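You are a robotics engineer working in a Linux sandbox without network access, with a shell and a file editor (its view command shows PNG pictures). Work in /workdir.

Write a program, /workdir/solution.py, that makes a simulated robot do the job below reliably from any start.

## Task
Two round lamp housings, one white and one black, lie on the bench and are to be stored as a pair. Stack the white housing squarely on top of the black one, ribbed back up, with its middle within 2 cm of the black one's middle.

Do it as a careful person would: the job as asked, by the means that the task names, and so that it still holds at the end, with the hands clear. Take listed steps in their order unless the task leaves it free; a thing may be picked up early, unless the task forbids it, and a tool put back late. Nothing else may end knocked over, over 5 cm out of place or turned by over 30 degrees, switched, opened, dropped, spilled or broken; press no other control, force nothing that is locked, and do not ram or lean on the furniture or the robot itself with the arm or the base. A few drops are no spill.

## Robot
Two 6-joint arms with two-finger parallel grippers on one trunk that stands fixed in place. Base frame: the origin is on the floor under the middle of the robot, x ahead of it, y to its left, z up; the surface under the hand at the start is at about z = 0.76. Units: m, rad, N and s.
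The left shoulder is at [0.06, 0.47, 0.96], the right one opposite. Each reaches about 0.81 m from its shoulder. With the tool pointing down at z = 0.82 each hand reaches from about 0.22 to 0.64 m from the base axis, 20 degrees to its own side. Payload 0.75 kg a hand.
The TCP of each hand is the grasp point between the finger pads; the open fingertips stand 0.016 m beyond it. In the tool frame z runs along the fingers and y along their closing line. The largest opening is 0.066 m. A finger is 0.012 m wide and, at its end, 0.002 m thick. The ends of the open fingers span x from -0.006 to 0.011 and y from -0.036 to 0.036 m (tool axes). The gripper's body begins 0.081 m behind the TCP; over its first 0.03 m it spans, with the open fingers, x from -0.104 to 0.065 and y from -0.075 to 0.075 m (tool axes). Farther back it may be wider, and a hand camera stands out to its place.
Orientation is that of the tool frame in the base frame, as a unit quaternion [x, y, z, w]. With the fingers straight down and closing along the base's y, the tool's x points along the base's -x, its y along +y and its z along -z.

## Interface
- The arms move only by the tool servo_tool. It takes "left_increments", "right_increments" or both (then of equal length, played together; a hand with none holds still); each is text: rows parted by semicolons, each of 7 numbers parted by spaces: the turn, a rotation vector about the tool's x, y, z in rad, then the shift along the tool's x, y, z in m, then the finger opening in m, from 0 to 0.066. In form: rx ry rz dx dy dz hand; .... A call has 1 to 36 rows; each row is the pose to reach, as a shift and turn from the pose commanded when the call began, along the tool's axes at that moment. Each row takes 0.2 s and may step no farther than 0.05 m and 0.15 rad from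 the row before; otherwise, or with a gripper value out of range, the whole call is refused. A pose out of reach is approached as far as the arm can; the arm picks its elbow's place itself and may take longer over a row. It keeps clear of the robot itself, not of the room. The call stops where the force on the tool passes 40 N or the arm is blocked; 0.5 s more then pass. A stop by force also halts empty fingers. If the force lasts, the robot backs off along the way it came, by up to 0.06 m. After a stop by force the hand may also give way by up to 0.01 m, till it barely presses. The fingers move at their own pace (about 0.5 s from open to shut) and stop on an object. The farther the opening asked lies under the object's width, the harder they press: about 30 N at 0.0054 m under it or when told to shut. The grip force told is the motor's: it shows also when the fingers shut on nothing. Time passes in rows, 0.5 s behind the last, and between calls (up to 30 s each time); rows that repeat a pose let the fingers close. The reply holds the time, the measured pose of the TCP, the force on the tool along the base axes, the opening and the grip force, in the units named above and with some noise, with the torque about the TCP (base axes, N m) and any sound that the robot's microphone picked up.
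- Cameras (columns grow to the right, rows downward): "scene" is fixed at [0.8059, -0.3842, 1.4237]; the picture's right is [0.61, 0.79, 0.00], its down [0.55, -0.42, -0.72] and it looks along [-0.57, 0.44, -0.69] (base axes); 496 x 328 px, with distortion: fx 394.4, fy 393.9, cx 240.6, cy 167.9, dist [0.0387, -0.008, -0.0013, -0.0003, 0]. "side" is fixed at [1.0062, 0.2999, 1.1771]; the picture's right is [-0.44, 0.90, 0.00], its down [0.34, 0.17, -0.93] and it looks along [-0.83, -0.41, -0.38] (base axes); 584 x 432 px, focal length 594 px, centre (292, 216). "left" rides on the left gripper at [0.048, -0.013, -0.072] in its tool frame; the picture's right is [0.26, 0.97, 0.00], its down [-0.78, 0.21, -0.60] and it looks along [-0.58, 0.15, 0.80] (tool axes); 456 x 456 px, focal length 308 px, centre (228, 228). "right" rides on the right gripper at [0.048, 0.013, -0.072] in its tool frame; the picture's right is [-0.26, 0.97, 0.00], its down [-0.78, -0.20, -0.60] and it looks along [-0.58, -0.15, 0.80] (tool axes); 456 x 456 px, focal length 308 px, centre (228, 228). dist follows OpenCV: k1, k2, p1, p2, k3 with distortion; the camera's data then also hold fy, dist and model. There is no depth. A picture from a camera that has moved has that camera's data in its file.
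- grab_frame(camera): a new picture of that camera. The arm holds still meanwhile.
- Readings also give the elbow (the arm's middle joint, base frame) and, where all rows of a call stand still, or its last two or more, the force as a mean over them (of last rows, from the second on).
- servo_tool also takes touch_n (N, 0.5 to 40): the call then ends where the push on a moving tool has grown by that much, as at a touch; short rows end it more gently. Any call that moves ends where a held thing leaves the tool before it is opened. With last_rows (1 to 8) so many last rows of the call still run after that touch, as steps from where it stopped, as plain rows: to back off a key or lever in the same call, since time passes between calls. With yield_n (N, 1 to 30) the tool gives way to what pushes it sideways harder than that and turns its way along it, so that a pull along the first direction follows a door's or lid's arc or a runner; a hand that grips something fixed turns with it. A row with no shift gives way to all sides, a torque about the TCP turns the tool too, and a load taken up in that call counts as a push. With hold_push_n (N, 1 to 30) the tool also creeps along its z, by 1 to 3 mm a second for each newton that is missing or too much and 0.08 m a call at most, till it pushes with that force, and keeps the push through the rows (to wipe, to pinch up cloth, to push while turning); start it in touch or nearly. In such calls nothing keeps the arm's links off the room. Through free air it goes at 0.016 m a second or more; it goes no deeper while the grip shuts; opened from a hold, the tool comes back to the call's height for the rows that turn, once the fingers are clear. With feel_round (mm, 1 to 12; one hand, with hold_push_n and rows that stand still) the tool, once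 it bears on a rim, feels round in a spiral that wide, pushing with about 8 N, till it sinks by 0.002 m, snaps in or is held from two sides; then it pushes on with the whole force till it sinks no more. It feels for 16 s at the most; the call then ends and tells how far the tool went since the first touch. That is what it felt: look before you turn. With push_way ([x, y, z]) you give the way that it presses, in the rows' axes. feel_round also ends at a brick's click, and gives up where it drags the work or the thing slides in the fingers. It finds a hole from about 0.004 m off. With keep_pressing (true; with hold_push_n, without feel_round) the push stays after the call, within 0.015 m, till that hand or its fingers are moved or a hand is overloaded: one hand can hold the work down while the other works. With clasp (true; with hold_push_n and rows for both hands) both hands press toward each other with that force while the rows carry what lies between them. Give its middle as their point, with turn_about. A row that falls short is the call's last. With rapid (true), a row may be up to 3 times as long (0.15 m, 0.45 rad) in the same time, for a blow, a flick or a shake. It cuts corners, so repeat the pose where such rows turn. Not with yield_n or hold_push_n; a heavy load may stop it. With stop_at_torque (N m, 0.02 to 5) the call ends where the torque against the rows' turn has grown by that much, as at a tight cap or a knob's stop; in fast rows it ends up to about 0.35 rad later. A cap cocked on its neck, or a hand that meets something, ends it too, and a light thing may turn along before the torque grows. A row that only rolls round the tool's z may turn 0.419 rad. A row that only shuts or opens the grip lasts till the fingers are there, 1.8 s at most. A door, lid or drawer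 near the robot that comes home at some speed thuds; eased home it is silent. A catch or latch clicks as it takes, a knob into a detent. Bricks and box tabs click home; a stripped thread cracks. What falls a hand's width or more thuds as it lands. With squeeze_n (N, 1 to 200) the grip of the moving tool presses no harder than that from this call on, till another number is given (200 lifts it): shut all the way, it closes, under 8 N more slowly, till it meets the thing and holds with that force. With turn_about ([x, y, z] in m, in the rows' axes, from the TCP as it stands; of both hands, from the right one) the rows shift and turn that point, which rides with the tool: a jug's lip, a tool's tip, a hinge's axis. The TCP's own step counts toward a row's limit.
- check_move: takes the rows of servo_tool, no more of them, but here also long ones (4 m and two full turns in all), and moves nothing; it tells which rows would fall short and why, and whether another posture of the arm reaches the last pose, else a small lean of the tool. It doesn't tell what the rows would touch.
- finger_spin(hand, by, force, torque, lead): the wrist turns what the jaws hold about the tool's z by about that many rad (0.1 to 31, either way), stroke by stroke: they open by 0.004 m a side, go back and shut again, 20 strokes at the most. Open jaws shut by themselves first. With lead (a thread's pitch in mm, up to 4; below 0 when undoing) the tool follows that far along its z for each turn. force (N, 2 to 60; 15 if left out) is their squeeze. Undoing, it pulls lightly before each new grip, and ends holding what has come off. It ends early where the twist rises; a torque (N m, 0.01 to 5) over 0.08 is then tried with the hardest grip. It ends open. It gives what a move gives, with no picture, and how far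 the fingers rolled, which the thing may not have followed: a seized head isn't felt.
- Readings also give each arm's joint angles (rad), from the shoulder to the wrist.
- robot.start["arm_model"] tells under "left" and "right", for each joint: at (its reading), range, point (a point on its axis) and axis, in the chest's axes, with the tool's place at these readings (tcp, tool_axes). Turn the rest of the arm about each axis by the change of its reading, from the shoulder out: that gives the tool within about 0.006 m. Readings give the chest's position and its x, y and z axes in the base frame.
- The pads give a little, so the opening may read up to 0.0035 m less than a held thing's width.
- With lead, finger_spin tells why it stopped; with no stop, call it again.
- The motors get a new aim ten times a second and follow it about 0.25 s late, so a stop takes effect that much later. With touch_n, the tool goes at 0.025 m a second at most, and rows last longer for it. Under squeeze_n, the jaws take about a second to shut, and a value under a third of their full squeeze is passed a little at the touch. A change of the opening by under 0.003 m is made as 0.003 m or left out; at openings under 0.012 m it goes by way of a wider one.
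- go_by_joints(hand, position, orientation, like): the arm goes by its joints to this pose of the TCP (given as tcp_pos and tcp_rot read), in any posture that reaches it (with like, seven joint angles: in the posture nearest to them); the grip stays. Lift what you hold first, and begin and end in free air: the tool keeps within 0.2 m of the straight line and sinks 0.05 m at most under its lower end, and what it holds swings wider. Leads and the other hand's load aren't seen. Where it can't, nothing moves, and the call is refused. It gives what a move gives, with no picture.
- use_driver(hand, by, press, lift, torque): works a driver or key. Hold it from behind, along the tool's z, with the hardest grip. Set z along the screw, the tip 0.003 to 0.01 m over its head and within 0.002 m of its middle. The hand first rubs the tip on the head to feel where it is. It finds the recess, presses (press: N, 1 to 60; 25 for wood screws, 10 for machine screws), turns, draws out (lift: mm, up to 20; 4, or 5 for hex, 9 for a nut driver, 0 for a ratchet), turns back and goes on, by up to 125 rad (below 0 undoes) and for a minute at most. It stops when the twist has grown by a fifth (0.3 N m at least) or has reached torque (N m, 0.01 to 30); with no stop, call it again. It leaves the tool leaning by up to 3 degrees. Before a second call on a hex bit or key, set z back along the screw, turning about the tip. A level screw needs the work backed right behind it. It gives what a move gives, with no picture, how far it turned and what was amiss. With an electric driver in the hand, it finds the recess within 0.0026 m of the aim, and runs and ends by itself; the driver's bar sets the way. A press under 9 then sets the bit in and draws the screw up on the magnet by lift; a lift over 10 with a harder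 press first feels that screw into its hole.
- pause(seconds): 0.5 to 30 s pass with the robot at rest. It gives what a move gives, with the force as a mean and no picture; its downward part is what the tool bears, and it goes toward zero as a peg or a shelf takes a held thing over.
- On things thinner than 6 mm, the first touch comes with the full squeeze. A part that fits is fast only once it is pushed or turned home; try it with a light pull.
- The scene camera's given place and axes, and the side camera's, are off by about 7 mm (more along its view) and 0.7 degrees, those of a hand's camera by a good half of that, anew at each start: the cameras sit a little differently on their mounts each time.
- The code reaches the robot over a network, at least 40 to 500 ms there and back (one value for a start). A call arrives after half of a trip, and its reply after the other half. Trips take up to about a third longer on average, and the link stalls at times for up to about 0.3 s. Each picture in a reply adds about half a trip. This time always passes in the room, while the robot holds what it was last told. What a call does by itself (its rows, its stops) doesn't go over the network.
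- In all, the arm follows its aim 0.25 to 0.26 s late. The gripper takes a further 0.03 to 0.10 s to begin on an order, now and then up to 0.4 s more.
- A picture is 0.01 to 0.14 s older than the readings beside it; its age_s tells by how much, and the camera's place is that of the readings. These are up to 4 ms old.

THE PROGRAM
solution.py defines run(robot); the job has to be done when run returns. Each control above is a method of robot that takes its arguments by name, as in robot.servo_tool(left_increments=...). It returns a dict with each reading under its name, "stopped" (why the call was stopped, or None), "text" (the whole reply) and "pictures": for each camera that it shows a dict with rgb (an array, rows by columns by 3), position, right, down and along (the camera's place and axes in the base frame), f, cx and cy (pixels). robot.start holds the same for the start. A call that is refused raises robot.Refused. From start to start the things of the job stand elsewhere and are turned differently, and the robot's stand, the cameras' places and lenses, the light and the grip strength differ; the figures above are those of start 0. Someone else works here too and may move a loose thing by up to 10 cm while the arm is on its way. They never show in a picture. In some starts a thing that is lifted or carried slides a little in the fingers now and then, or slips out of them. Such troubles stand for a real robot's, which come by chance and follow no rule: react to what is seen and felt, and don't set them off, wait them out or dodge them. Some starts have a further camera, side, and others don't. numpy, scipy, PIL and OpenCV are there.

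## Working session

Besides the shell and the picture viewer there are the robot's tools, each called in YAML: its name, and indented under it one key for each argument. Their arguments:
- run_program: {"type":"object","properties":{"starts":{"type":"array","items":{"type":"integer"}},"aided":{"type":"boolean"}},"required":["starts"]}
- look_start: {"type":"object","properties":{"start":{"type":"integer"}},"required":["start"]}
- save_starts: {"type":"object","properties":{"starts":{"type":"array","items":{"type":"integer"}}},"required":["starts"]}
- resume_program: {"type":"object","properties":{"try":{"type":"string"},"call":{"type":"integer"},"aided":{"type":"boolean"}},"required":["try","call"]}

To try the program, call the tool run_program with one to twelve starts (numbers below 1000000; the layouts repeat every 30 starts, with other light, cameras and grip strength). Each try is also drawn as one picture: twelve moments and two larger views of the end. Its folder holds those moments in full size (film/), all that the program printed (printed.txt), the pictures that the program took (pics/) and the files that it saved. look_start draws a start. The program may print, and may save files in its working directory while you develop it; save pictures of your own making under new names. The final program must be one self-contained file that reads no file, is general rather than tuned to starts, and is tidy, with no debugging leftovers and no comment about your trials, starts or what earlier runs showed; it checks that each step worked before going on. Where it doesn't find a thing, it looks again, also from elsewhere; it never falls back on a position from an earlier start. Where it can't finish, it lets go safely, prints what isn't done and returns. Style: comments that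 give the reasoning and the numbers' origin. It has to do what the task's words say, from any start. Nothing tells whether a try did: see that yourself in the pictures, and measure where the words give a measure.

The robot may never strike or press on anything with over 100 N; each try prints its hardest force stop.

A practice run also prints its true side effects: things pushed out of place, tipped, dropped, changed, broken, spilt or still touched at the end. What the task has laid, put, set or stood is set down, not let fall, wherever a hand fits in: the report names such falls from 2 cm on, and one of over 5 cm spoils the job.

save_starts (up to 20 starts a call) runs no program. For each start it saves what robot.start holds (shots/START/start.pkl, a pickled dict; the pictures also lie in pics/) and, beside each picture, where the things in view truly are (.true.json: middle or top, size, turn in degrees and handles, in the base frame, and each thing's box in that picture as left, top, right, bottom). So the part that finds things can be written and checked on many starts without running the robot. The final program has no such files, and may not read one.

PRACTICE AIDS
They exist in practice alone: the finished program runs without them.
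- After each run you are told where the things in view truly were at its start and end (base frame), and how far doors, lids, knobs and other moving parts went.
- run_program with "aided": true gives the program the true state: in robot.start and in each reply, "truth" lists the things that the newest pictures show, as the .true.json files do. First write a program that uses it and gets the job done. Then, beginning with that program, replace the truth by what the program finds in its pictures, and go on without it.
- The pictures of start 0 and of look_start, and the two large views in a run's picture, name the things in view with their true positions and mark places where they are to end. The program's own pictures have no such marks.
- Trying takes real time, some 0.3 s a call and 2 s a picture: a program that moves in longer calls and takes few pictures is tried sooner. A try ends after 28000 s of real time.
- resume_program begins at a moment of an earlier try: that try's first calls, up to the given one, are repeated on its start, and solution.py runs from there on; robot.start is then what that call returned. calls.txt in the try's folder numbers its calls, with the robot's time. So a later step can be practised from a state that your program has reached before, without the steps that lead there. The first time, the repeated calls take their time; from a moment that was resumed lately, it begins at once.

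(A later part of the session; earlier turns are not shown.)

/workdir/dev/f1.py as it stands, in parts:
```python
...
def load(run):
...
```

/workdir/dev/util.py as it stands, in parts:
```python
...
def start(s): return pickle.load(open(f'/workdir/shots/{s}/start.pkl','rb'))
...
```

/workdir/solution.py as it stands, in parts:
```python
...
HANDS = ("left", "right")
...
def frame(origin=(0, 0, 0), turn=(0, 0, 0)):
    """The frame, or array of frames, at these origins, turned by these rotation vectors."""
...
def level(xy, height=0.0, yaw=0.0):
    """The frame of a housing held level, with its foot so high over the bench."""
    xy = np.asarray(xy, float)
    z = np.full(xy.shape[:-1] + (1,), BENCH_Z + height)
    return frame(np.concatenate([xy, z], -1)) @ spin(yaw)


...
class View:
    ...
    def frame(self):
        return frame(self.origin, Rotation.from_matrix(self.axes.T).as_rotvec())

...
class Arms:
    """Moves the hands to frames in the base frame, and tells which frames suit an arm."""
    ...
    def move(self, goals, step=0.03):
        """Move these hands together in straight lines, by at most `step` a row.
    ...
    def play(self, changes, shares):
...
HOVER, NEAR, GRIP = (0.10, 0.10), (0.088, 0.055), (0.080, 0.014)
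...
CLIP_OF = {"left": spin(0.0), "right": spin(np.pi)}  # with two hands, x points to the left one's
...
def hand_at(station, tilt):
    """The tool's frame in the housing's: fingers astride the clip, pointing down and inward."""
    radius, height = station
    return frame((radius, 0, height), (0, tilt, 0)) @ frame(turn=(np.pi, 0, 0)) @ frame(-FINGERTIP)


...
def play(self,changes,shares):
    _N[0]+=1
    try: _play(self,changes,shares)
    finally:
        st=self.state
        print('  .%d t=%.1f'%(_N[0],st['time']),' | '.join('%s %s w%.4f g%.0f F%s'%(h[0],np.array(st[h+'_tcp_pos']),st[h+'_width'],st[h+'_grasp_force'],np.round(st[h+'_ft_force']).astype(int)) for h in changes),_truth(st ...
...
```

```bash
cd /workdir && ls runs && ls runs/008_start12 && sed -n 1,75p runs/008_start12/printed.txt | cut -c1-250
```

```text
003_start0
004_start0
005_start0
006_start0
007_start1
007_start17
007_start2
007_start28
007_start4
007_start6
008_start1
008_start12
008_start17
calls.txt
film
film.png
log.pkl
pics
printed.txt
solution.py
  mount left (array([ 0.0017,  0.0069, -0.009 ]), np.float64(0.48717948717948717))
  find left#1 white None 0.00
  find left#1 black None 0.19
  mount right (array([ 0.0054, -0.0024, -0.0033]), np.float64(0.9743589743589743))
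  find right#2 white None 0.22
  find right#2 black [ 0.4547 -0.1527  0.7592] lean [-2.  -0.3] yaw 0 
  find scene#3 white [0.5298 0.1771 0.7541] lean [ 0.3 -1.5] yaw -0 
  find scene#3 black [ 0.4641 -0.1239  0.7514] lean [ 0.2 -0.8] yaw -0 
  find side#4 white [0.5042 0.1629 0.7648] lean [-0.4  0.9] yaw -0 
  find side#4 black [ 0.4385 -0.1373  0.7655] lean [-0.8  0.5] yaw -0 
  look_round (True, '[0.5298 0.1771 0.76  ] lean [-0.  0.] yaw -38', array([ 0.4641, -0.1239]), inf)
  plan_stacking (np.float64(-5.35), '[0.5298 0.1771 0.76  ] lean [-0.  0.] yaw 142', array([25., 25.]))
  plan_stacking (np.float64(0.88), '[0.4641 0.1011 0.76  ] lean [-0.  0.] yaw 90', array([40., 30.]))
  plan_fetch ('left', 20, '[0.5298 0.1771 0.76  ] lean [-0.  0.] yaw 142')
Fetching the white housing with the left hand.
  .5 t=7.4 l [0.4469 0.2461 0.8723] w0.0659 g0 F[-10   7   3] | r [ 0.4626 -0.2277  0.9093] w0.0659 g0 F[-14  -4   0] [0.518, 0.172, 0.781] y140.0 t1 [0.451, -0.13, 0.78] y-77.0 t0  
  .6 t=8.6 l [0.4493 0.2398 0.8758] w0.0659 g0 F[-13   8   2] | r [ 0.4647 -0.2281  0.9057] w0.0659 g0 F[-14  -4  -1] [0.518, 0.172, 0.781] y140.0 t1 [0.451, -0.13, 0.78] y-77.0 t0  
  mount left (array([-0.0031,  0.0043,  0.0029]), np.float64(0.8974358974358975))
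  find left#7 white [0.5207 0.1715 0.7637] lean [-0.5  1.3] yaw 142 
  see_white [0.5207 0.1715 0.7637] lean [-0.5  1.3] yaw 142
  .8 t=10.6 l [0.4523 0.2276 0.8374] w0.0659 g0 F[-13   8   4] | r [ 0.4651 -0.2282  0.9049] w0.0659 g0 F[3 1 3] [0.518, 0.172, 0.781] y140.0 t1 [0.451, -0.13, 0.78] y-77.0 t0  
  find left#9 white [0.5202 0.1721 0.7635] lean [-0.7  1.2] yaw 142 
  see_white [0.5202 0.1721 0.7635] lean [-0.7  1.2] yaw 143
  .10 t=13.1 l [0.4558 0.2203 0.7955] w0.0659 g0 F[-11   8   5] [0.518, 0.172, 0.781] y140.0 t1 [0.451, -0.13, 0.78] y-77.0 t0  
  .11 t=15.1 l [0.4572 0.2191 0.7959] w0.0126 g32 F[-11   6   4] [0.52, 0.168, 0.781] y140.0 t0 [0.451, -0.13, 0.78] y-77.0 t0  
  .12 t=16.7 l [0.4557 0.2189 0.7955] w0.0126 g31 F[14 -9 -6] [0.518, 0.168, 0.783] y140.0 t1 [0.451, -0.13, 0.78] y-77.0 t0  
  .13 t=18.4 l [0.4525 0.2218 0.8022] w0.0126 g31 F[ 16 -10 -10] [0.516, 0.171, 0.79] y140.0 t2 [0.451, -0.13, 0.78] y-77.0 t0  
  .14 t=19.9 l [0.4538 0.2221 0.8071] w0.0126 g31 F[  5  -3 -12] [0.517, 0.171, 0.795] y140.0 t2 [0.451, -0.13, 0.78] y-77.0 t0  
  find right#15 black [ 0.4425 -0.1298  0.7575] lean [-0.1  2.9] yaw -0 
  .16 t=22.4 l [0.4545 0.2148 0.814 ] w0.0126 g31 F[-8  4 -5] [0.504, 0.15, 0.804] y127.0 t3 [0.451, -0.13, 0.78] y-77.0 t0  
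  miss {'left': array([ 0. ,  1. , -6.1])}
  .17 t=24.4 l [0.4592 0.2064 0.8188] w0.0126 g31 F[-12   6   3] [0.492, 0.132, 0.809] y113.0 t3 [0.451, -0.13, 0.78] y-77.0 t0  
  .18 t=25.7 l [0.461  0.2074 0.8117] w0.0126 g31 F[ 4 -1  4] [0.495, 0.133, 0.802] y114.0 t3 [0.451, -0.13, 0.78] y-77.0 t0  
  miss {'left': array([-5. ,  0.9, -3.8])}
  .19 t=27.7 l [0.4537 0.199  0.8034] w0.0126 g32 F[-15   8   3] [0.469, 0.119, 0.792] y100.0 t2 [0.451, -0.13, 0.78] y-77.0 t0  
  .20 t=29.0 l [0.4606 0.1963 0.8088] w0.0126 g31 F[-16   8   2] [0.476, 0.117, 0.798] y101.0 t2 [0.451, -0.13, 0.78] y-77.0 t0  
  .21 t=31.0 l [0.4643 0.1823 0.8077] w0.0126 g31 F[-16   8   2] [0.46, 0.101, 0.797] y87.0 t2 [0.451, -0.13, 0.78] y-77.0 t0  
  .22 t=32.6 l [0.4639 0.1804 0.796 ] w0.0126 g31 F[-16   9   4] [0.46, 0.1, 0.782] y87.0 t1 [0.451, -0.13, 0.78] y-77.0 t0  
  .23 t=34.6 l [0.464  0.1795 0.796 ] w0.0657 g0 F[-12   8   4] | r [ 0.465  -0.2285  0.9031] w0.0659 g0 F[-1  0  0] [0.459, 0.1, 0.781] y87.0 t0 [0.451, -0.13, 0.78] y-77.0 t0  
  .24 t=37.2 l [0.4627 0.2188 0.8857] w0.0657 g0 F[ -2   1 -10] [0.459, 0.1, 0.781] y87.0 t0 [0.451, -0.13, 0.78] y-77.0 t0  
  .25 t=38.6 l [0.4668 0.2204 0.907 ] w0.0657 g0 F[ 4 -1 -7] [0.459, 0.1, 0.781] y87.0 t0 [0.451, -0.13, 0.78] y-77.0 t0  
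  find left#26 white [0.4639 0.0975 0.7629] lean [ 0.6 -0. ] yaw -0 
  find left#26 black [ 0.4639 -0.1339  0.7625] lean [-1.3  0.3] yaw -0 
  find right#27 white [0.4488 0.0996 0.7571] lean [-0.6  2.9] yaw -0 
  find right#27 black [ 0.4426 -0.1298  0.7578] lean [-0.2  3. ] yaw -0 
  find scene#28 white [0.4716 0.1056 0.7528] lean [ 2.  -2.3] yaw -0 
  find scene#28 black [ 0.4638 -0.124   0.7513] lean [ 0.4 -0.6] yaw -0 
  find side#29 white [0.4477 0.0933 0.7671] lean [-0.4  0.1] yaw -0 
  find side#29 black [ 0.4337 -0.1452  0.762 ] lean [-1.   1.1] yaw -0 
  look_round (True, '[0.4639 0.0975 0.76  ] lean [-0.  0.] yaw -90', array([ 0.4426, -0.1298]), inf)
  plan_stacking (np.float64(0.92), '[0.4639 0.0975 0.76  ] lean [-0.  0.] yaw 90', array([35., 30.]))
  plan_stacking (np.float64(0.96), '[0.4426 0.0952 0.76  ] lean [-0.  0.] yaw 95', array([30., 30.]))
Stacking with both hands.
  .30 t=44.1 l [0.4693 0.2004 0.8977] w0.0657 g0 F[ 6 -2  5] | r [ 0.4635 -0.0093  0.8765] w0.0659 g0 F[-17 -15   0] [0.459, 0.1, 0.781] y87.0 t0 [0.451, -0.13, 0.78] y-77.0 t0  
  .31 t=45.3 l [0.4646 0.2025 0.8776] w0.0657 g0 F[ 3 -1  6] | r [ 0.4648 -0.0074  0.8761] w0.0659 g0 F[-16 -16   0] [0.459, 0.1, 0.781] y87.0 t0 [0.451, -0.13, 0.78] y-77.0 t0  
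  find left#32 white [0.4621 0.0979 0.7638] lean [0.3 1. ] yaw 90 
  see_white [0.4621 0.0979 0.7638] lean [0.3 1. ] yaw 90
  find right#33 white [0.4557 0.0961 0.7558] lean [-2.1  2.3] yaw -90 
  see_white [0.4557 0.0961 0.7558] lean [-2.1  2.3] yaw -92
  .34 t=47.6 l [0.4599 0.1955 0.8294] w0.0657 g0 F[-13   6   5] | r [0.454  0.0063 0.8304] w0.0659 g0 F[-14 -15   3] [0.459, 0.1, 0.781] y87.0 t0 [0.451, -0.13, 0.78] y-77.0 t0  
  miss {'left': array([ 3.5, -4. ,  5.2]), 'right': array([ 1.3, -0. , -0.3])}
  find left#35 white [0.4629 0.0981 0.7636] lean [-0.4  0.8] yaw 90 
  see_white [0.4629 0.0981 0.7636] lean [-0.4  0.8] yaw 90
  find right#36 white [0.4579 0.097  0.7558] lean [-2.1  2.2] yaw -92 
  see_white [0.4579 0.097  0.7558] lean [-2.1  2.2] yaw -92
  .37 t=50.6 l [0.463  0.1843 0.7934] w0.0657 g0 F[-13   8   6] | r [0.4574 0.0129 0.789 ] w0.0659 g0 F[-15 -16   5] [0.459, 0.1, 0.781] y87.0 t0 [0.451, -0.13, 0.78] y-77.0 t0  
  .38 t=52.7 l [0.4652 0.1831 0.7939] w0.0126 g31 F[-9  5  6] | r [0.4578 0.0137 0.7891] w0.0126 g31 F[-7 -9  6] [0.462, 0.1, 0.781] y88.0 t0 [0.451, -0.13, 0.78] y-77.0 t0  
  .39 t=54.5 l [0.458  0.1837 0.7976] w0.0126 g31 F[  2  -3 -13] | r [0.4508 0.014  0.7904] w0.0126 g31 F[ 1  4 -8] [0.454, 0.101, 0.783] y88.0 t2 [0.451, -0.13, 0.78] y-77.0 t0  
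  .40 t=56.3 l [0.4633 0.1833 0.819 ] w0.0126 g31 F[ -1  -1 -11] | r [0.4571 0.0137 0.8131] w0.0126 g31 F[ 6  6 -9] [0.461, 0.1, 0.806] y88.0 t0 [0.451, -0.13, 0.78] y-77.0 t0  
  .41 t=58.2 l [0.4646 0.1826 0.8459] w0.0126 g31 F[ -3  -1 -12] | r [0.4584 0.0124 0.8394] w0.0126 g30 F[  1   3 -10] [0.462, 0.099, 0.832] y88.0 t0 [0.451, -0.13, 0.78] y-77.0 t0  
  .42 t=60.0 l [0.465  0.1476 0.8622] w0.0126 g31 F[-14   8  -1] | r [ 0.4568 -0.0223  0.8488] w0.0126 g31 F[18 17 -5] [0.462, 0.065, 0.845] y87.0 t3 [0.451, -0.13, 0.78] y-77.0 t0  
  .43 t=61.4 l [0.4653 0.1445 0.8521] w0.0126 g31 F[-16   9   3] | r [ 0.4563 -0.0254  0.845 ] w0.0126 g31 F[12 10 -3] [0.461, 0.061, 0.838] y87.0 t1 [0.451, -0.13, 0.78] y-77.0 t0  
  miss {'left': array([-3.1,  0.7, -6.2]), 'right': array([-1.5,  1.2, -3.9])}
  .44 t=63.2 l [0.4587 0.1071 0.8453] w0.0126 g31 F[-16  10   3] | r [ 0.4501 -0.0621  0.8334] w0.0126 g32 F[17 14 -7] [0.455, 0.024, 0.828] y87.0 t3 [0.451, -0.13, 0.78] y-77.0 t0  
  .45 t=64.4 l [0.4606 0.1067 0.8465] w0.0126 g31 F[-17  10   2] | r [ 0.4516 -0.0626  0.8402] w0.0126 g31 F[15 13 -9] [0.457, 0.023, 0.832] y87.0 t0 [0.451, -0.13, 0.78] y-77.0 t0  
```

```bash
cd /workdir && cat dev/dv.py dev/util.py && python3 - <<'E'
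import pickle
st,log=pickle.load(open('runs/008_start12/log.pkl','rb'))
print(st['arm_model']['left'])
print({k:v for k,v in log[30][1].items() if k!='text'})
print(log[30][1]['text'])
E
```

```text
from util import *
import sys,time
exec(open('/workdir/src/a_head.py').read()+open('/workdir/src/b_vision.py').read())
def tool(st,h):
    return frame(st[h+'_tcp_pos'],Rotation.from_quat(st[h+'_tcp_rot']).as_rotvec())
def camT(p):
    T=np.eye(4); T[:3,:3]=Rotation.from_matrix(np.array([p['right'],p['down'],p['along']]).T).as_matrix(); T[:3,3]=p['position']; return T
def drawv(v,rgb,poses):
    im=rgb.copy().astype(np.float32); im[v.clear<1]=im[v.clear<1]*0.6+[0,0,70]; im=im.clip(0,255).astype(np.uint8)
    for p,c in poses:
        if p is None: continue
        for q in v.project(placed(p,outline(v,p)[0])): cv2.circle(im,tuple(int(round(x*16)) for x in q),16,c,-1,cv2.LINE_AA,4)
    return im
def lean_of(p): return np.degrees([-p[1,2],p[0,2]]).round(1)
import pickle, json, glob, numpy as np, cv2
from PIL import Image
from scipy.spatial.transform import Rotation as Rot
np.set_printoptions(precision=4, suppress=True, linewidth=200)
def start(s): return pickle.load(open(f'/workdir/shots/{s}/start.pkl','rb'))
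def truth(s):
    w=b=None
    for f in glob.glob(f'/workdir/shots/{s}/pics/*.true.json'):
        for t in json.load(open(f))['things']:
            if t['name']=='downlight housing':
                if t['centre'][1]>0.05: w=t
                else: b=t
    return w,b
def loadpic(path):
    d=json.load(open(path[:-4]+'.json'))
    d={k:(np.array(v) if isinstance(v,list) else v) for k,v in d.items()}
    d['rgb']=np.array(Image.open(path).convert('RGB')); return d
def sheet(ims,cols,path,size=None):
    ims=[Image.fromarray(i) if isinstance(i,np.ndarray) else i for i in ims]
    if size: ims=[i.resize(size,Image.LANCZOS) for i in ims]
    w=max(i.size[0] for i in ims);h=max(i.size[1] for i in ims)
    W=Image.new('RGB',(w*cols,h*((len(ims)+cols-1)//cols)))
    for k,i in enumerate(ims): W.paste(i,(w*(k%cols),h*(k//cols)))
    W.save(path)
{'at': [-0.79116, 0.04171, 0.0, 1.5495, -0.00244, 1.58738, -0.79151], 'range': [[-3.05433, 3.05433], [-1.81514, 1.22173], [0.0, 0.0], [0.03491, 3.10669], [-3.05433, 3.05433], [-1.8326, 2.19911], [-3.05433, 3.05433]], 'point': [[0.06, 0.47, -0.0481], [0.06, 0.47, 0.0], [0.06, 0.47, 0.0], [0.1106, 0.5212, 0.2973], [0.2512, 0.6634, 0.2932], [0.3215, 0.7345, 0.2911], [0.3186, 0.7319, 0.1864]], 'axis': [[0.0, 0.0, -1.0], [-0.7111, 0.7031, 0.0], [0.0, 0.0, 0.0], [-0.7111, 0.7031, 0.0], [-0.7029, -0.711, 0.0205], [-0.7111, 0.7031, 0.0024], [0.0277, 0.0246, 0.9993]], 'slides': [False, False, False, False, False, False, False], 'tcp': [0.316, 0.7296, 0.0915], 'tool_axes': [[-0.9996, 0.0, 0.0269], [-0.0006, 0.9997, -0.0246], [-0.0269, -0.0246, -0.9993]]}
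{'stopped': None, 'time': 66.3, 'left_tcp_pos': [0.4573, 0.0689, 0.8469], 'left_tcp_rot': [0.67, 0.675, -0.22, 0.215], 'left_ft_force': [-16.5, 10.8, 2.2], 'left_ft_torque': [-0.17, -0.49, 0.2], 'left_width': 0.0126, 'left_grasp_force': 31.0, 'left_joint angles': [0.62, 0.658, 0.0, 1.443, 0.733, 0.794, -1.407], 'left_elbow': [0.2479, 0.3361, 1.1611], 'right_tcp_pos': [0.4478, -0.0996, 0.8419], 'right_tcp_rot': [-0.67, 0.701, 0.183, 0.162], 'right_ft_force': [17.2, 13.1, -8.9], 'right_ft_torque': [-0.37, 0.53, 0.14], 'right_width': 0.0126, 'right_grasp_force': 30.6, 'right_joint angles': [0.614, 0.611, 0.0, 1.497, 0.565, 0.833, -1.257], 'right_elbow': [0.241, -0.3429, 1.1709], "left joints allow a turn about the tool's z of": [1.571, -4.363], "right joints allow a turn about the tool's z of": [4.189, -1.745], 'chest position': [0.0, -0.0, 0.96], 'chest axes': [[1.0, 0.0, 0.0], [0.0, 1.0, 0.0], [0.0, 0.0, 1.0]], 'truth': [{'name': 'downlight housing', 'centre': [0.454, -0.015, 0.833], 'size': [0.172, 0.172, 0.04], 'yaw': 87.0, 'tilt': 0, 'foot_top_z': [0.812, 0.854]}, {'name': 'downlight housing', 'centre': [0.451, -0.13, 0.78], 'size': [0.172, 0.172, 0.04], 'yaw': -77.0, 'tilt': 0, 'foot_top_z': [0.76, 0.8]}, {'name': 'spring clip', 'centre': [0.45, -0.094, 0.837], 'handles': [[0.45, -0.098, 0.83]], 'moves': 'turns', 'axis': [-1.0, 0.05, 0.0], 'pivot': [0.45, -0.082, 0.85], 'now': -0.0, 'shut_open': [0.0, 145.0]}, {'name': 'spring clip', 'centre': [0.457, 0.065, 0.836], 'handles': [[0.458, 0.07, 0.83]], 'moves': 'turns', 'axis': [1.0, -0.05, 0.0], 'pivot': [0.457, 0.053, 0.849], 'now': 3.8, 'shut_open': [0.0, 145.0]}, {'name': 'spring clip', 'centre': [0.433, -0.053, 0.783], 'handles': [[0.432, -0.049, 0.777]], 'moves': 'turns', 'axis': [0.97, 0.23, 0.0], 'pivot': [0.436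, -0.064, 0.797], 'now': -0.0, 'shut_open': [0.0, 145.0]}, {'name': 'spring clip', 'centre': [0.469, -0.207, 0.783], 'handles': [[0.47, -0.211, 0.777]], 'moves': 'turns', 'axis': [-0.97, -0.23, 0.0], 'pivot': [0.466, -0.196, 0.797], 'now': -0.0, 'shut_open': [0.0, 145.0]}]}
time: 66.3
left_tcp_pos: [0.4573, 0.0689, 0.8469]
left_tcp_rot: [0.67, 0.675, -0.22, 0.215]
left_ft_force: [-16.5, 10.8, 2.2]
left_ft_torque: [-0.17, -0.49, 0.2]
left_width: 0.0126
left_grasp_force: 31.0
left_joint angles: [0.62, 0.658, 0.0, 1.443, 0.733, 0.794, -1.407]
left_elbow: [0.2479, 0.3361, 1.1611]
right_tcp_pos: [0.4478, -0.0996, 0.8419]
right_tcp_rot: [-0.67, 0.701, 0.183, 0.162]
right_ft_force: [17.2, 13.1, -8.9]
right_ft_torque: [-0.37, 0.53, 0.14]
right_width: 0.0126
right_grasp_force: 30.6
right_joint angles: [0.614, 0.611, 0.0, 1.497, 0.565, 0.833, -1.257]
right_elbow: [0.241, -0.3429, 1.1709]
left joints allow a turn about the tool's z of: [1.571, -4.363]
right joints allow a turn about the tool's z of: [4.189, -1.745]
chest position: [0.0, -0.0, 0.96]
chest axes: [[1.0, 0.0, 0.0], [0.0, 1.0, 0.0], [0.0, 0.0, 1.0]]
```

```bash
cd /workdir && cat > dev/e5.py <<'E'

import pickle
J6=[0,1,3,4,5,6]
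def fk(m,q):
    T=np.eye(4)
    for i,a in zip(J6,q):
        p=np.array(m['point'][i]); ax=np.array(m['axis'][i]); ax=ax/np.linalg.norm(ax)
        T=T@frame(p,ax*(a-m['at'][i]))@frame(-p)
    E=np.eye(4); E[:3,:3]=Rotation.from_matrix(np.array(m['tool_axes']).T).as_matrix(); E[:3,3]=m['tcp']
    return T@E
def run(robot):
    np.set_printoptions(precision=4,suppress=True,linewidth=200)
    a=Arms(robot); LOG=[]
    def rec(tag,ch=None):
        LOG.append((tag,ch,{k:v for k,v in a.state.items() if k!='pictures'}))
    W=level((0.42,-0.14),0.14,np.pi/2)
    goals={h:W@CLIP_OF[h]@hand_at(GRIP,0.55) for h in HANDS}
    a.move({'right':goals['right']}); a.move({'left':goals['left']}); a.move(goals); rec('at')
    a.move({h:frame((0,0,-0.03))@g for h,g in goals.items()}); rec('down')
    for s in (0.5,1,2,4,8,16,30):
        a.state=robot.pause(seconds=s); rec('pause')
    def jstep(dq,rows=(1,1)):
        ch={}
        for h in HANDS:
            m=robot.start['arm_model'][h]; q=np.array(a.state[h+'_joint angles'])[J6]
            c=np.linalg.inv(fk(m,q))@fk(m,q+dq); ch[h]=np.r_[Rotation.from_matrix(c[:3,:3]).as_rotvec(),c[:3,3]]
        a.play(ch,np.array(rows,float)); rec('j',dq)
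    for j,step,n in ((1,0.005,8),(2,0.003,7),(4,0.002,6),(0,0.001,5)):
        e=np.eye(6)[j]*step
        for sgn,k in ((1,n),(-1,2*n),(1,2*n),(-1,n)):
            for _ in range(k): jstep(sgn*e)
    pickle.dump(({k:v for k,v in robot.start.items() if k!='pictures'},LOG),open('log.pkl','wb'))
E
cat src/[a-d]_*.py dev/e5.py > solution.py
```

```text
(no output)
```

run_program:
  starts: [12]
  aided: true

```text
start 12: the program ran to its end; ended at 271 s after 167 calls; force stops 0; side effects: none; picture: runs/009_start12/film.png
truly, at the start (base frame, m): downlight housing middle [0.518, 0.172, 0.781], turned 140.0 degrees; downlight housing middle [0.451, -0.13, 0.78], turned -77.0 degrees; spring clip middle [0.433, -0.053, 0.783], turned to -0.0 degrees (shut 0.0, open 145.0); spring clip middle [0.469, -0.207, 0.783], turned to -0.0 degrees (shut 0.0, open 145.0)
truly, at the end (base frame, m): downlight housing middle [0.518, 0.172, 0.781], turned 140.0 degrees; downlight housing middle [0.451, -0.13, 0.78], turned -77.0 degrees; spring clip middle [0.433, -0.053, 0.783], turned to -0.0 degrees (shut 0.0, open 145.0); spring clip middle [0.469, -0.207, 0.783], turned to -0.0 degrees (shut 0.0, open 145.0); spring clip middle [0.579, 0.121, 0.783], turned to -0.0 degrees (shut 0.0, open 145.0); spring clip middle [0.458, 0.223, 0.785], turned to -0.0 degrees (shut 0.0, open 145.0)
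truly, parts that move: spring clip turns from 0 (shut) to 145 (open) degrees: -0 at the start, -0 to -0 on the way, -0 at the end; spring clip turns from 0 (shut) to 145 (open) degrees: -0 at the start, -0 to -0 on the way, -0 at the end; spring clip turns from 0 (shut) to 145 (open) degrees: -0 at the start, -0 to -0 on the way, -0 at the end; spring clip turns from 0 (shut) to 145 (open) degrees: -0 at the start, -0 to -0 on the way, -0 at the end
```

```bash
cd /workdir/dev && cat > f3.py <<'E'
from f1 import *
st,log=pickle.load(open('/workdir/runs/009_start12/log.pkl','rb'))
def qof(h,s):
    # joints refined with the 0.1 mm position
    m=st['arm_model'][h]; q=np.array(s[h+'_joint angles'])[J6]; return q
for tag,ch,s in log[:9]:
    print(tag,s['time'],*[(np.array(s[h+'_tcp_pos']),np.array(s[h+'_joint angles'])[J6],np.array(s[h+'_ft_force'])) for h in HANDS])
c=np.zeros(6); s0=log[8][2]
for tag,ch,s in log[9:]:
    c=c+ch; j=np.abs(ch).argmax(); o=[]
    for h in HANDS:
        m=st['arm_model'][h]; q=qof(h,s); T,J=fk(m,q); tau=J.T@np.r_[s[h+'_ft_force'],s[h+'_ft_torque']]
        o.append('%s tau%5.1f p%s'%(' '.join('%3d'%round(v*1000) for v in q-qof(h,s0)),tau[j],' '.join('%5.1f'%v for v in (np.array(s[h+'_tcp_pos'])-s0[h+'_tcp_pos'])*1000)))
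    if j in(1,2): print(j,'%4d'%round(c[j]*1000),' | '.join(o))
E
python3 f3.py
```

```text
at 11.4 (array([ 0.4198, -0.056 ,  0.9264]), array([ 0.864,  0.798,  0.871,  0.394,  1.075, -0.824]), array([-20. ,  21.1,  -4.5])) (array([ 0.4191, -0.2251,  0.9299]), array([ 0.374,  0.209,  1.848,  0.632,  0.969, -1.531]), array([-10.1,  -4.3,   1.2]))
down 12.8 (array([ 0.4207, -0.0575,  0.9092]), array([ 0.866,  0.808,  0.916,  0.412,  1.011, -0.859]), array([ 4.3, -5.1,  6.3])) (array([ 0.4224, -0.2236,  0.9032]), array([ 0.374,  0.262,  1.878,  0.675,  0.897, -1.604]), array([0.9, 0.6, 5.9]))
pause 14.1 (array([ 0.4206, -0.0576,  0.9085]), array([ 0.864,  0.808,  0.918,  0.412,  1.011, -0.859]), array([ 3.2, -3.5,  5.8])) (array([ 0.422 , -0.2237,  0.9021]), array([ 0.372,  0.262,  1.881,  0.677,  0.894, -1.607]), array([0.5, 1.3, 5.7]))
pause 15.9 (array([ 0.4206, -0.0573,  0.9076]), array([ 0.864,  0.808,  0.92 ,  0.412,  1.011, -0.859]), array([ 1.5, -2.8,  5. ])) (array([ 0.4218, -0.2239,  0.9016]), array([ 0.372,  0.264,  1.881,  0.677,  0.894, -1.607]), array([ 0.5, -0.4,  4.7]))
pause 18.7 (array([ 0.4204, -0.057 ,  0.9066]), array([ 0.864,  0.81 ,  0.92 ,  0.412,  1.011, -0.859]), array([-0.5, -0.4,  4. ])) (array([ 0.4216, -0.2242,  0.9011]), array([ 0.372,  0.264,  1.883,  0.677,  0.894, -1.607]), array([-1.3, -0.5,  4.9]))
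pause 23.5 (array([ 0.4204, -0.0567,  0.9051]), array([ 0.864,  0.812,  0.922,  0.412,  1.009, -0.859]), array([-1.1,  1.3,  3.4])) (array([ 0.4218, -0.2242,  0.9003]), array([ 0.372,  0.265,  1.883,  0.677,  0.892, -1.607]), array([-3. , -0.8,  2.4]))
pause 32.3 (array([ 0.4202, -0.0564,  0.9031]), array([ 0.864,  0.813,  0.923,  0.414,  1.009, -0.859]), array([-2.3,  4. ,  2.6])) (array([ 0.4216, -0.2242,  0.8995]), array([ 0.372,  0.267,  1.883,  0.677,  0.892, -1.607]), array([-2.5, -0.8,  3.5]))
pause 49.1 (array([ 0.4203, -0.0563,  0.9007]), array([ 0.864,  0.817,  0.925,  0.414,  1.007, -0.86 ]), array([-2.6,  2.4,  1.8])) (array([ 0.4213, -0.2243,  0.8983]), array([ 0.372,  0.269,  1.883,  0.679,  0.892, -1.607]), array([-2.5, -0.3,  1.4]))
pause 79.9 (array([ 0.4199, -0.0562,  0.8987]), array([ 0.864,  0.82 ,  0.925,  0.414,  1.007, -0.86 ]), array([-1.4,  1.1,  0.3])) (array([ 0.4213, -0.2243,  0.897 ]), array([ 0.372,  0.272,  1.883,  0.679,  0.892, -1.607]), array([-1. ,  0.1,  0.1]))
1    5   0   0   5   1  -9  -6 tau -2.7 p  0.3  -0.1  -2.1 |   0   0   0  -5   0   1 tau -0.3 p  0.1  -0.5  -0.4
1   10   0   0   7   1  -9  -6 tau -0.8 p  0.2   0.0  -2.4 |   0   0   0  -5   0   1 tau -0.9 p  0.0  -0.4  -0.4
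1   15   0   0  10   1 -16  -7 tau -3.4 p  0.6   0.4  -4.1 |   0   7   0  -2   0  -2 tau -0.7 p  0.0  -0.2  -3.0
1   20   0   4  10   1  -7  -4 tau  0.8 p -0.8   1.4  -6.4 |   0  14  -2  -5   0   1 tau  0.2 p -0.4  -0.8  -5.8
1   25   0   9  14   3 -10  -7 tau  1.1 p -1.0   1.4  -9.7 |   0  16  -2  -5   0   1 tau -0.8 p -0.6  -0.8  -6.8
1   30   0   9  12   3 -14  -9 tau -4.2 p -0.7   1.0 -10.1 |   0  19  -2  -9   0   3 tau -0.9 p -0.7  -1.3  -8.2
1   35   0  21  14   0  -5  -7 tau  2.9 p -2.2   2.8 -18.2 |   0  26  -2  -4   0   0 tau -1.0 p -1.0  -0.5 -10.4
1   40   0  21  12   0 -10  -7 tau -2.7 p -1.1   2.0 -17.9 |   0  32  -2  -5   0   0 tau -0.3 p -1.6  -1.3 -13.3
1   35   0  23  12   0  -5  -6 tau  2.7 p -2.0   3.0 -19.2 |   0  33  -2  -5   2   0 tau -0.6 p -1.6  -1.1 -13.3
1   30   0  25  10   3  -5  -6 tau  1.8 p -2.2   2.5 -18.7 |   0  33  -2  -4   3  -4 tau -0.9 p -2.0  -1.1 -13.4
1   25   0  25   9   1  -5  -6 tau  0.3 p -2.0   2.2 -18.6 |   0  33  -2  -4   3  -4 tau  0.6 p -2.0  -1.1 -13.4
1   20   0  25   7   3  -7  -9 tau -2.0 p -1.6   1.4 -17.7 |   0  33  -2  -4   5   0 tau  1.2 p -2.1  -1.1 -13.3
1   15   0  25   7   3  -3  -9 tau  2.6 p -2.0   1.7 -17.8 |   0  33  -3  -5   3   0 tau  0.6 p -1.7  -1.1 -13.2
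1   10   0  23   7   1  -3  -9 tau  1.6 p -1.8   2.0 -17.6 |   0  32  -3  -7   2   1 tau  1.9 p -1.7  -1.4 -13.3
1    5   0  23   7   0  -5 -13 tau -0.7 p -1.6   1.9 -17.3 |   0  32  -3  -4   3  -4 tau  0.6 p -1.5  -0.6 -12.1
1    0   0  23   7   0  -3 -13 tau  3.0 p -1.7   2.1 -17.1 |   0  28  -2  -4   3  -4 tau  2.1 p -1.6  -0.6 -11.2
1   -5   0  23   7   1  -7 -11 tau -1.3 p -1.0   1.6 -16.3 |   0  26  -3  -5   7   0 tau  3.5 p -2.1  -0.7 -10.5
1  -10   0  16  12   1 -10  -9 tau -0.5 p -0.9   1.7 -13.9 |   0  16  -2  -2   2   0 tau  1.0 p -0.4  -0.4  -6.0
1  -15   0  14  12   0  -7  -9 tau  4.0 p -1.2   2.3 -13.7 |   0  12  -2  -7   2   1 tau  2.1 p -0.7  -0.6  -5.0
1  -20   0   7  12   3 -10 -13 tau  0.1 p -0.7   1.2  -8.7 |   2   7  -2  -7   2   1 tau  2.3 p  0.0  -0.3  -2.7
1  -25   0   6  12   3  -5 -11 tau  5.0 p -1.7   1.8  -8.3 |   2   4  -2  -5   2   0 tau  1.8 p  0.1  -0.2  -0.8
1  -30   0   0  12   5  -5 -13 tau  1.9 p -1.4   1.3  -4.2 |   0  -3  -2  -5   3   0 tau  2.0 p  0.2  -0.1   1.7
1  -35   0  -1   7   5   2 -11 tau  5.5 p -1.6   1.1  -1.8 |   0  -7  -2  -4   3  -4 tau  2.1 p  0.6   0.0   3.7
1  -40   0 -14  10   1 -10 -11 tau -1.5 p  0.7  -0.2   5.1 |   0 -12  -2  -7   7   3 tau  2.5 p  0.2  -0.5   5.4
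1  -35   0 -14  12   1 -10 -11 tau  0.5 p  0.6  -0.1   5.3 |   0 -14  -2 -11   0   7 tau  1.1 p  1.6  -0.9   5.9
1  -30   0 -15  17   1 -17 -14 tau -1.5 p  0.6   0.6   3.7 |   0 -14  -2  -4   0  -2 tau  1.4 p  1.6   0.1   6.6
1  -25   0 -15  17   1 -10 -13 tau  2.7 p -0.4   1.3   3.5 |   0 -14  -2  -4   0  -2 tau  0.3 p  1.6   0.0   6.7
1  -20   0 -15  17   1 -10 -13 tau  3.1 p -0.3   1.2   4.0 |   0 -14  -2  -4   0  -2 tau  1.1 p  1.5   0.1   6.8
1  -15   0 -15  17   5 -14 -18 tau -1.8 p  0.0   0.5   4.6 |   0 -15  -2  -4   2  -4 tau -0.9 p  1.5   0.1   6.9
1  -10   0 -15  17   5 -14 -16 tau -2.5 p  0.0   0.6   4.4 |   0 -15  -2  -2   2  -6 tau -0.9 p  1.5   0.4   7.0
1   -5   0 -15  17   5  -9 -16 tau  3.1 p -0.6   1.1   4.2 |   0 -10  -2  -7   5  -2 tau  0.3 p  0.7  -0.3   4.9
1    0   0 -15  16   5  -9 -16 tau -0.2 p -0.4   0.9   4.4 |   0  -8  -2  -7   5  -2 tau -1.8 p  0.7  -0.3   4.5
1    5   0 -14  16  -4 -12  -6 tau  0.6 p  0.8   1.4   2.9 |   0  -3  -2  -2   5  -4 tau -2.0 p  0.4   0.3   2.8
1   10   0  -5  14  -2  -3  -9 tau  2.6 p -1.0   2.2  -2.5 |   0   6  -3  -4   3  -2 tau  0.1 p  0.1  -0.1  -1.2
1   15   0   0   9   0  -2 -14 tau -1.0 p -0.8   1.4  -3.4 |   0   7  -3  -4   3  -2 tau -1.9 p -0.1  -0.5  -2.1
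1   20   0   2  10   5  -9 -14 tau -3.3 p -0.3   0.4  -4.5 |   0  11  -3  -7   3   0 tau -0.7 p -0.2  -0.8  -3.9
1   25   0   7  10   7 -10 -16 tau -1.9 p -0.5   0.8  -7.5 |   0  16  -3  -7   2   0 tau -1.8 p -0.5  -0.7  -6.1
1   30   0  16  10   3  -5 -11 tau  2.5 p -1.4   1.9 -13.7 |   0  21  -3   0   2  -7 tau -1.3 p -0.8   0.3  -8.1
1   35   0  20   9   1  -5 -13 tau -3.4 p -1.0   2.1 -15.3 |   0  25  -2  -2   0   1 tau -2.0 p -0.7  -0.4  -9.8
1   40  -2  23  10   3  -9 -14 tau -0.8 p -1.0   2.2 -18.1 |   0  32  -2  -4   0   1 tau -1.4 p -1.3  -0.6 -12.7
1   35  -2  25   9   1  -2  -7 tau -1.3 p -1.7   3.1 -19.3 |   0  32  -2  -7   2   5 tau -0.2 p -1.6  -1.0 -13.1
1   30  -2  25  10   0  -9 -11 tau -3.3 p -0.7   2.5 -19.3 |   0  32  -3  -5   2   1 tau -0.2 p -1.5  -0.8 -13.0
1   25  -2  25  10   0  -9 -11 tau  0.9 p -0.9   2.7 -19.6 |   0  33  -3  -5   2   1 tau  0.8 p -1.6  -0.7 -12.9
1   20  -2  25  10   3 -10 -13 tau -2.6 p -0.9   2.3 -19.3 |   0  33  -3  -5   2   1 tau  0.4 p -1.6  -0.8 -12.9
1   15  -2  25  10   3  -9 -13 tau  1.3 p -1.2   2.6 -19.4 |   0  32  -3  -7   3   1 tau  1.7 p -1.8  -0.9 -12.9
1   10  -2  25  10   3  -5 -13 tau  0.2 p -1.5   2.8 -18.9 |   0  32  -3 -11   5   3 tau  2.9 p -1.8  -1.5 -13.1
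1    5  -2  25  10   3  -3 -13 tau  4.5 p -1.7   2.9 -18.6 |   0  32  -3  -5   3  -4 tau  1.0 p -1.6  -0.8 -12.4
1    0  -2  23   7   3   0 -13 tau  1.3 p -1.8   2.7 -18.1 |   0  32  -3  -5   3  -4 tau  2.8 p -1.5  -0.7 -12.1
2    3  -2  23  12   3 -12 -18 tau -6.3 p -0.8   2.0 -18.3 |   0  30  -3  -5   3  -4 tau -2.6 p -1.7  -0.7 -11.5
2    6  -2  23  16   7 -12 -16 tau -6.5 p -1.6   2.5 -19.4 |   0  28  -2  -5   3  -4 tau -3.7 p -2.2  -0.9 -11.3
2    9  -2  21  21   0  -9 -14 tau  0.5 p -2.2   4.4 -21.3 |   0  26   2  -5   2   1 tau -3.7 p -2.6  -1.5 -12.0
2   12  -2  21  21   0  -9 -14 tau -1.5 p -2.2   4.2 -20.8 |   2  25   5  -5  -2   1 tau -3.9 p -3.5  -1.3 -12.2
2   15  -2  21  21   7  -9 -16 tau -4.7 p -3.1   3.7 -20.1 |   2  25   9  -9   2   3 tau -0.7 p -5.0  -2.1 -12.9
2   18  -2  20  26   3 -10 -13 tau -6.3 p -3.2   4.9 -21.9 |   0  23  12   0   2  -6 tau -3.8 p -5.9  -2.1 -13.2
2   21   0  20  31   0 -14  -9 tau -6.1 p -3.0   5.5 -23.4 |   0  23  14  -4   5  -6 tau -0.6 p -6.4  -2.6 -13.4
2   18   0  20  31   0 -14  -9 tau  1.4 p -3.2   5.6 -23.3 |   0  23  14  -4   3   0 tau -2.7 p -6.1  -2.8 -13.4
2   15   0  18  31   0 -14  -9 tau  1.3 p -3.2   5.4 -22.7 |   0  21  14  -5   3   5 tau  0.9 p -6.0  -3.0 -13.4
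2   12   0  18  23  -2  -3  -4 tau  4.4 p -2.9   5.3 -19.5 |   0  21  12  -2   2  -2 tau -0.7 p -5.6  -2.4 -12.3
2    9   0  18  21   3  -7  -9 tau  0.4 p -2.8   3.9 -18.6 |   0  21  12  -2   2  -2 tau  1.1 p -5.4  -2.3 -12.0
2    6   0  18  21   3  -5  -9 tau  3.5 p -2.9   3.9 -18.1 |   0  21   7  -2   3  -2 tau  2.3 p -4.1  -1.6 -10.4
2    3   0  16  19   3  -3  -9 tau  4.9 p -2.9   3.5 -17.2 |   0  19   5  -5   3   0 tau  0.8 p -3.4  -1.9 -10.1
2    0   0  16  14   1  -2  -6 tau  2.7 p -2.3   3.3 -15.4 |   0  19   2  -7   3   0 tau  2.8 p -2.0  -1.5  -9.0
2   -3   0  16  16   3 -14 -13 tau -5.0 p -0.9   2.2 -15.1 |   0  19  -2  -9   3   1 tau  2.8 p -1.4  -1.6  -8.3
2   -6   0  14  16   3 -14 -13 tau  0.8 p -1.0   2.1 -14.8 |   0  19  -5  -5   3  -4 tau -0.1 p -0.6  -0.7  -6.6
2   -9   0  14  14   3  -9 -13 tau  4.8 p -1.2   2.3 -13.7 |   0  18  -5  -5   3  -4 tau  1.7 p -0.3  -0.6  -6.3
2  -12   0  14   5   1  -5  -9 tau  3.7 p -0.5   1.2 -10.8 |   0  18  -9  -5   3  -4 tau  2.7 p  1.1   0.2  -5.0
2  -15   0  14   4   1  -3  -9 tau  5.2 p -0.3   0.9  -9.8 |   0  18 -15  -5   5   0 tau  2.6 p  2.6   0.5  -3.3
2  -18   0  13   4   7  -7 -13 tau  0.6 p -0.4  -0.1  -8.8 |   0  18 -21  -9   7   8 tau -0.1 p  4.5   1.1  -1.5
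2  -21   0  13   2   1  -7 -13 tau  3.4 p  0.5   0.3  -8.5 |   0  18 -21  -4   5   1 tau -0.4 p  4.8   1.9  -0.8
2  -18   0  13   2   1  -9 -13 tau  0.3 p  0.8  -0.1  -7.8 |   0  16 -22  -5   5   1 tau -1.1 p  4.8   1.7  -0.7
2  -15   0  13   2   1 -10 -16 tau -0.0 p  1.2  -0.4  -7.4 |   0  16 -19  -5   2   0 tau -3.5 p  4.6   1.4  -1.3
2  -12   0  11   2   1 -10 -16 tau -5.4 p  1.0  -0.3  -7.3 |   0  16 -19  -5   2   0 tau -2.8 p  4.6   1.3  -1.7
2   -9   0  11   5   3 -12 -16 tau -6.1 p  0.7   0.0  -8.3 |   0  16 -15  -5   2   0 tau -3.1 p  3.6   0.9  -2.4
2   -6   0  11   7   3 -14 -16 tau -2.7 p  0.5   0.3  -8.7 |   0  16 -12  -5   2  -2 tau -2.9 p  3.2   0.5  -2.5
2   -3   0  11  16   5 -16 -20 tau -5.4 p -0.7   1.0 -11.2 |   0  14 -10  -5   3  -2 tau -0.3 p  1.6   0.2  -3.3
2    0   0   9  19   5 -17 -13 tau -5.9 p -1.0   1.4 -12.0 |   0  14 -10  -5   3  -2 tau -1.6 p  1.5   0.2  -3.3
2    3   0   9  21   5 -17 -13 tau -3.3 p -1.2   1.5 -12.1 |   0  14  -3  -5   3  -2 tau -3.4 p -0.1  -0.3  -4.9
2    6   0   9  21   1 -12  -9 tau -0.7 p -1.8   2.7 -12.6 |   0  14   2  -2   2  -6 tau -2.7 p -1.5  -0.8  -6.3
2    9   0   9  21   1 -12  -9 tau -4.2 p -1.9   2.7 -12.5 |   0  14   2  -2   2   1 tau -1.1 p -1.6  -0.8  -6.3
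2   12   0   9  28   3 -16 -11 tau -3.9 p -2.6   3.5 -15.0 |   0  12   7  -2   0   1 tau -3.2 p -3.0  -1.4  -7.6
2   15   0   7  31   5 -17 -13 tau -5.7 p -2.8   3.8 -16.0 |   0  12  14  -2  -2  -2 tau -1.9 p -4.6  -2.3  -9.1
2   18   0   7  33   0 -12  -9 tau  2.3 p -3.4   4.8 -16.3 |   0  12  14  -2   2  -2 tau  0.3 p -5.3  -2.0  -9.0
2   21   0   7  33   0 -12  -9 tau -5.6 p -3.5   4.8 -16.3 |   0  12  14  -2   3  -2 tau -2.3 p -5.3  -2.1  -8.9
2   18   0   7  33   0 -12  -9 tau  2.1 p -3.6   4.8 -16.3 |  -2  12  14  -2   3  -2 tau -0.2 p -5.4  -2.5  -8.9
2   15   0   7  33   0  -9  -9 tau  3.4 p -3.9   5.0 -16.0 |  -2  12  14  -2   3  -2 tau  1.2 p -5.4  -2.5  -8.8
2   12   0   7  31   7  -9 -13 tau  2.2 p -4.6   4.1 -15.4 |  -2  12  12  -4   5  -2 tau  3.0 p -4.9  -2.7  -8.4
2    9   0   6  26   1  -5 -11 tau  5.4 p -3.7   4.3 -13.7 |  -2  12  11  -4   3   0 tau  0.8 p -4.0  -2.4  -7.6
2    6   0   6  24   3 -10 -16 tau -2.9 p -2.6   3.2 -12.4 |  -2  12   7  -4   3   0 tau  2.7 p -3.2  -2.1  -7.0
2    3   0   6  24   3 -10 -16 tau  2.0 p -2.5   3.2 -12.1 |  -2  11   5  -7   3   0 tau  3.3 p -2.6  -2.0  -6.3
2    0   0   6  19   3  -5 -14 tau  5.7 p -2.3   2.9 -10.3 |  -2  11  -2  -9   7   3 tau  3.2 p -1.1  -1.7  -4.5
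```

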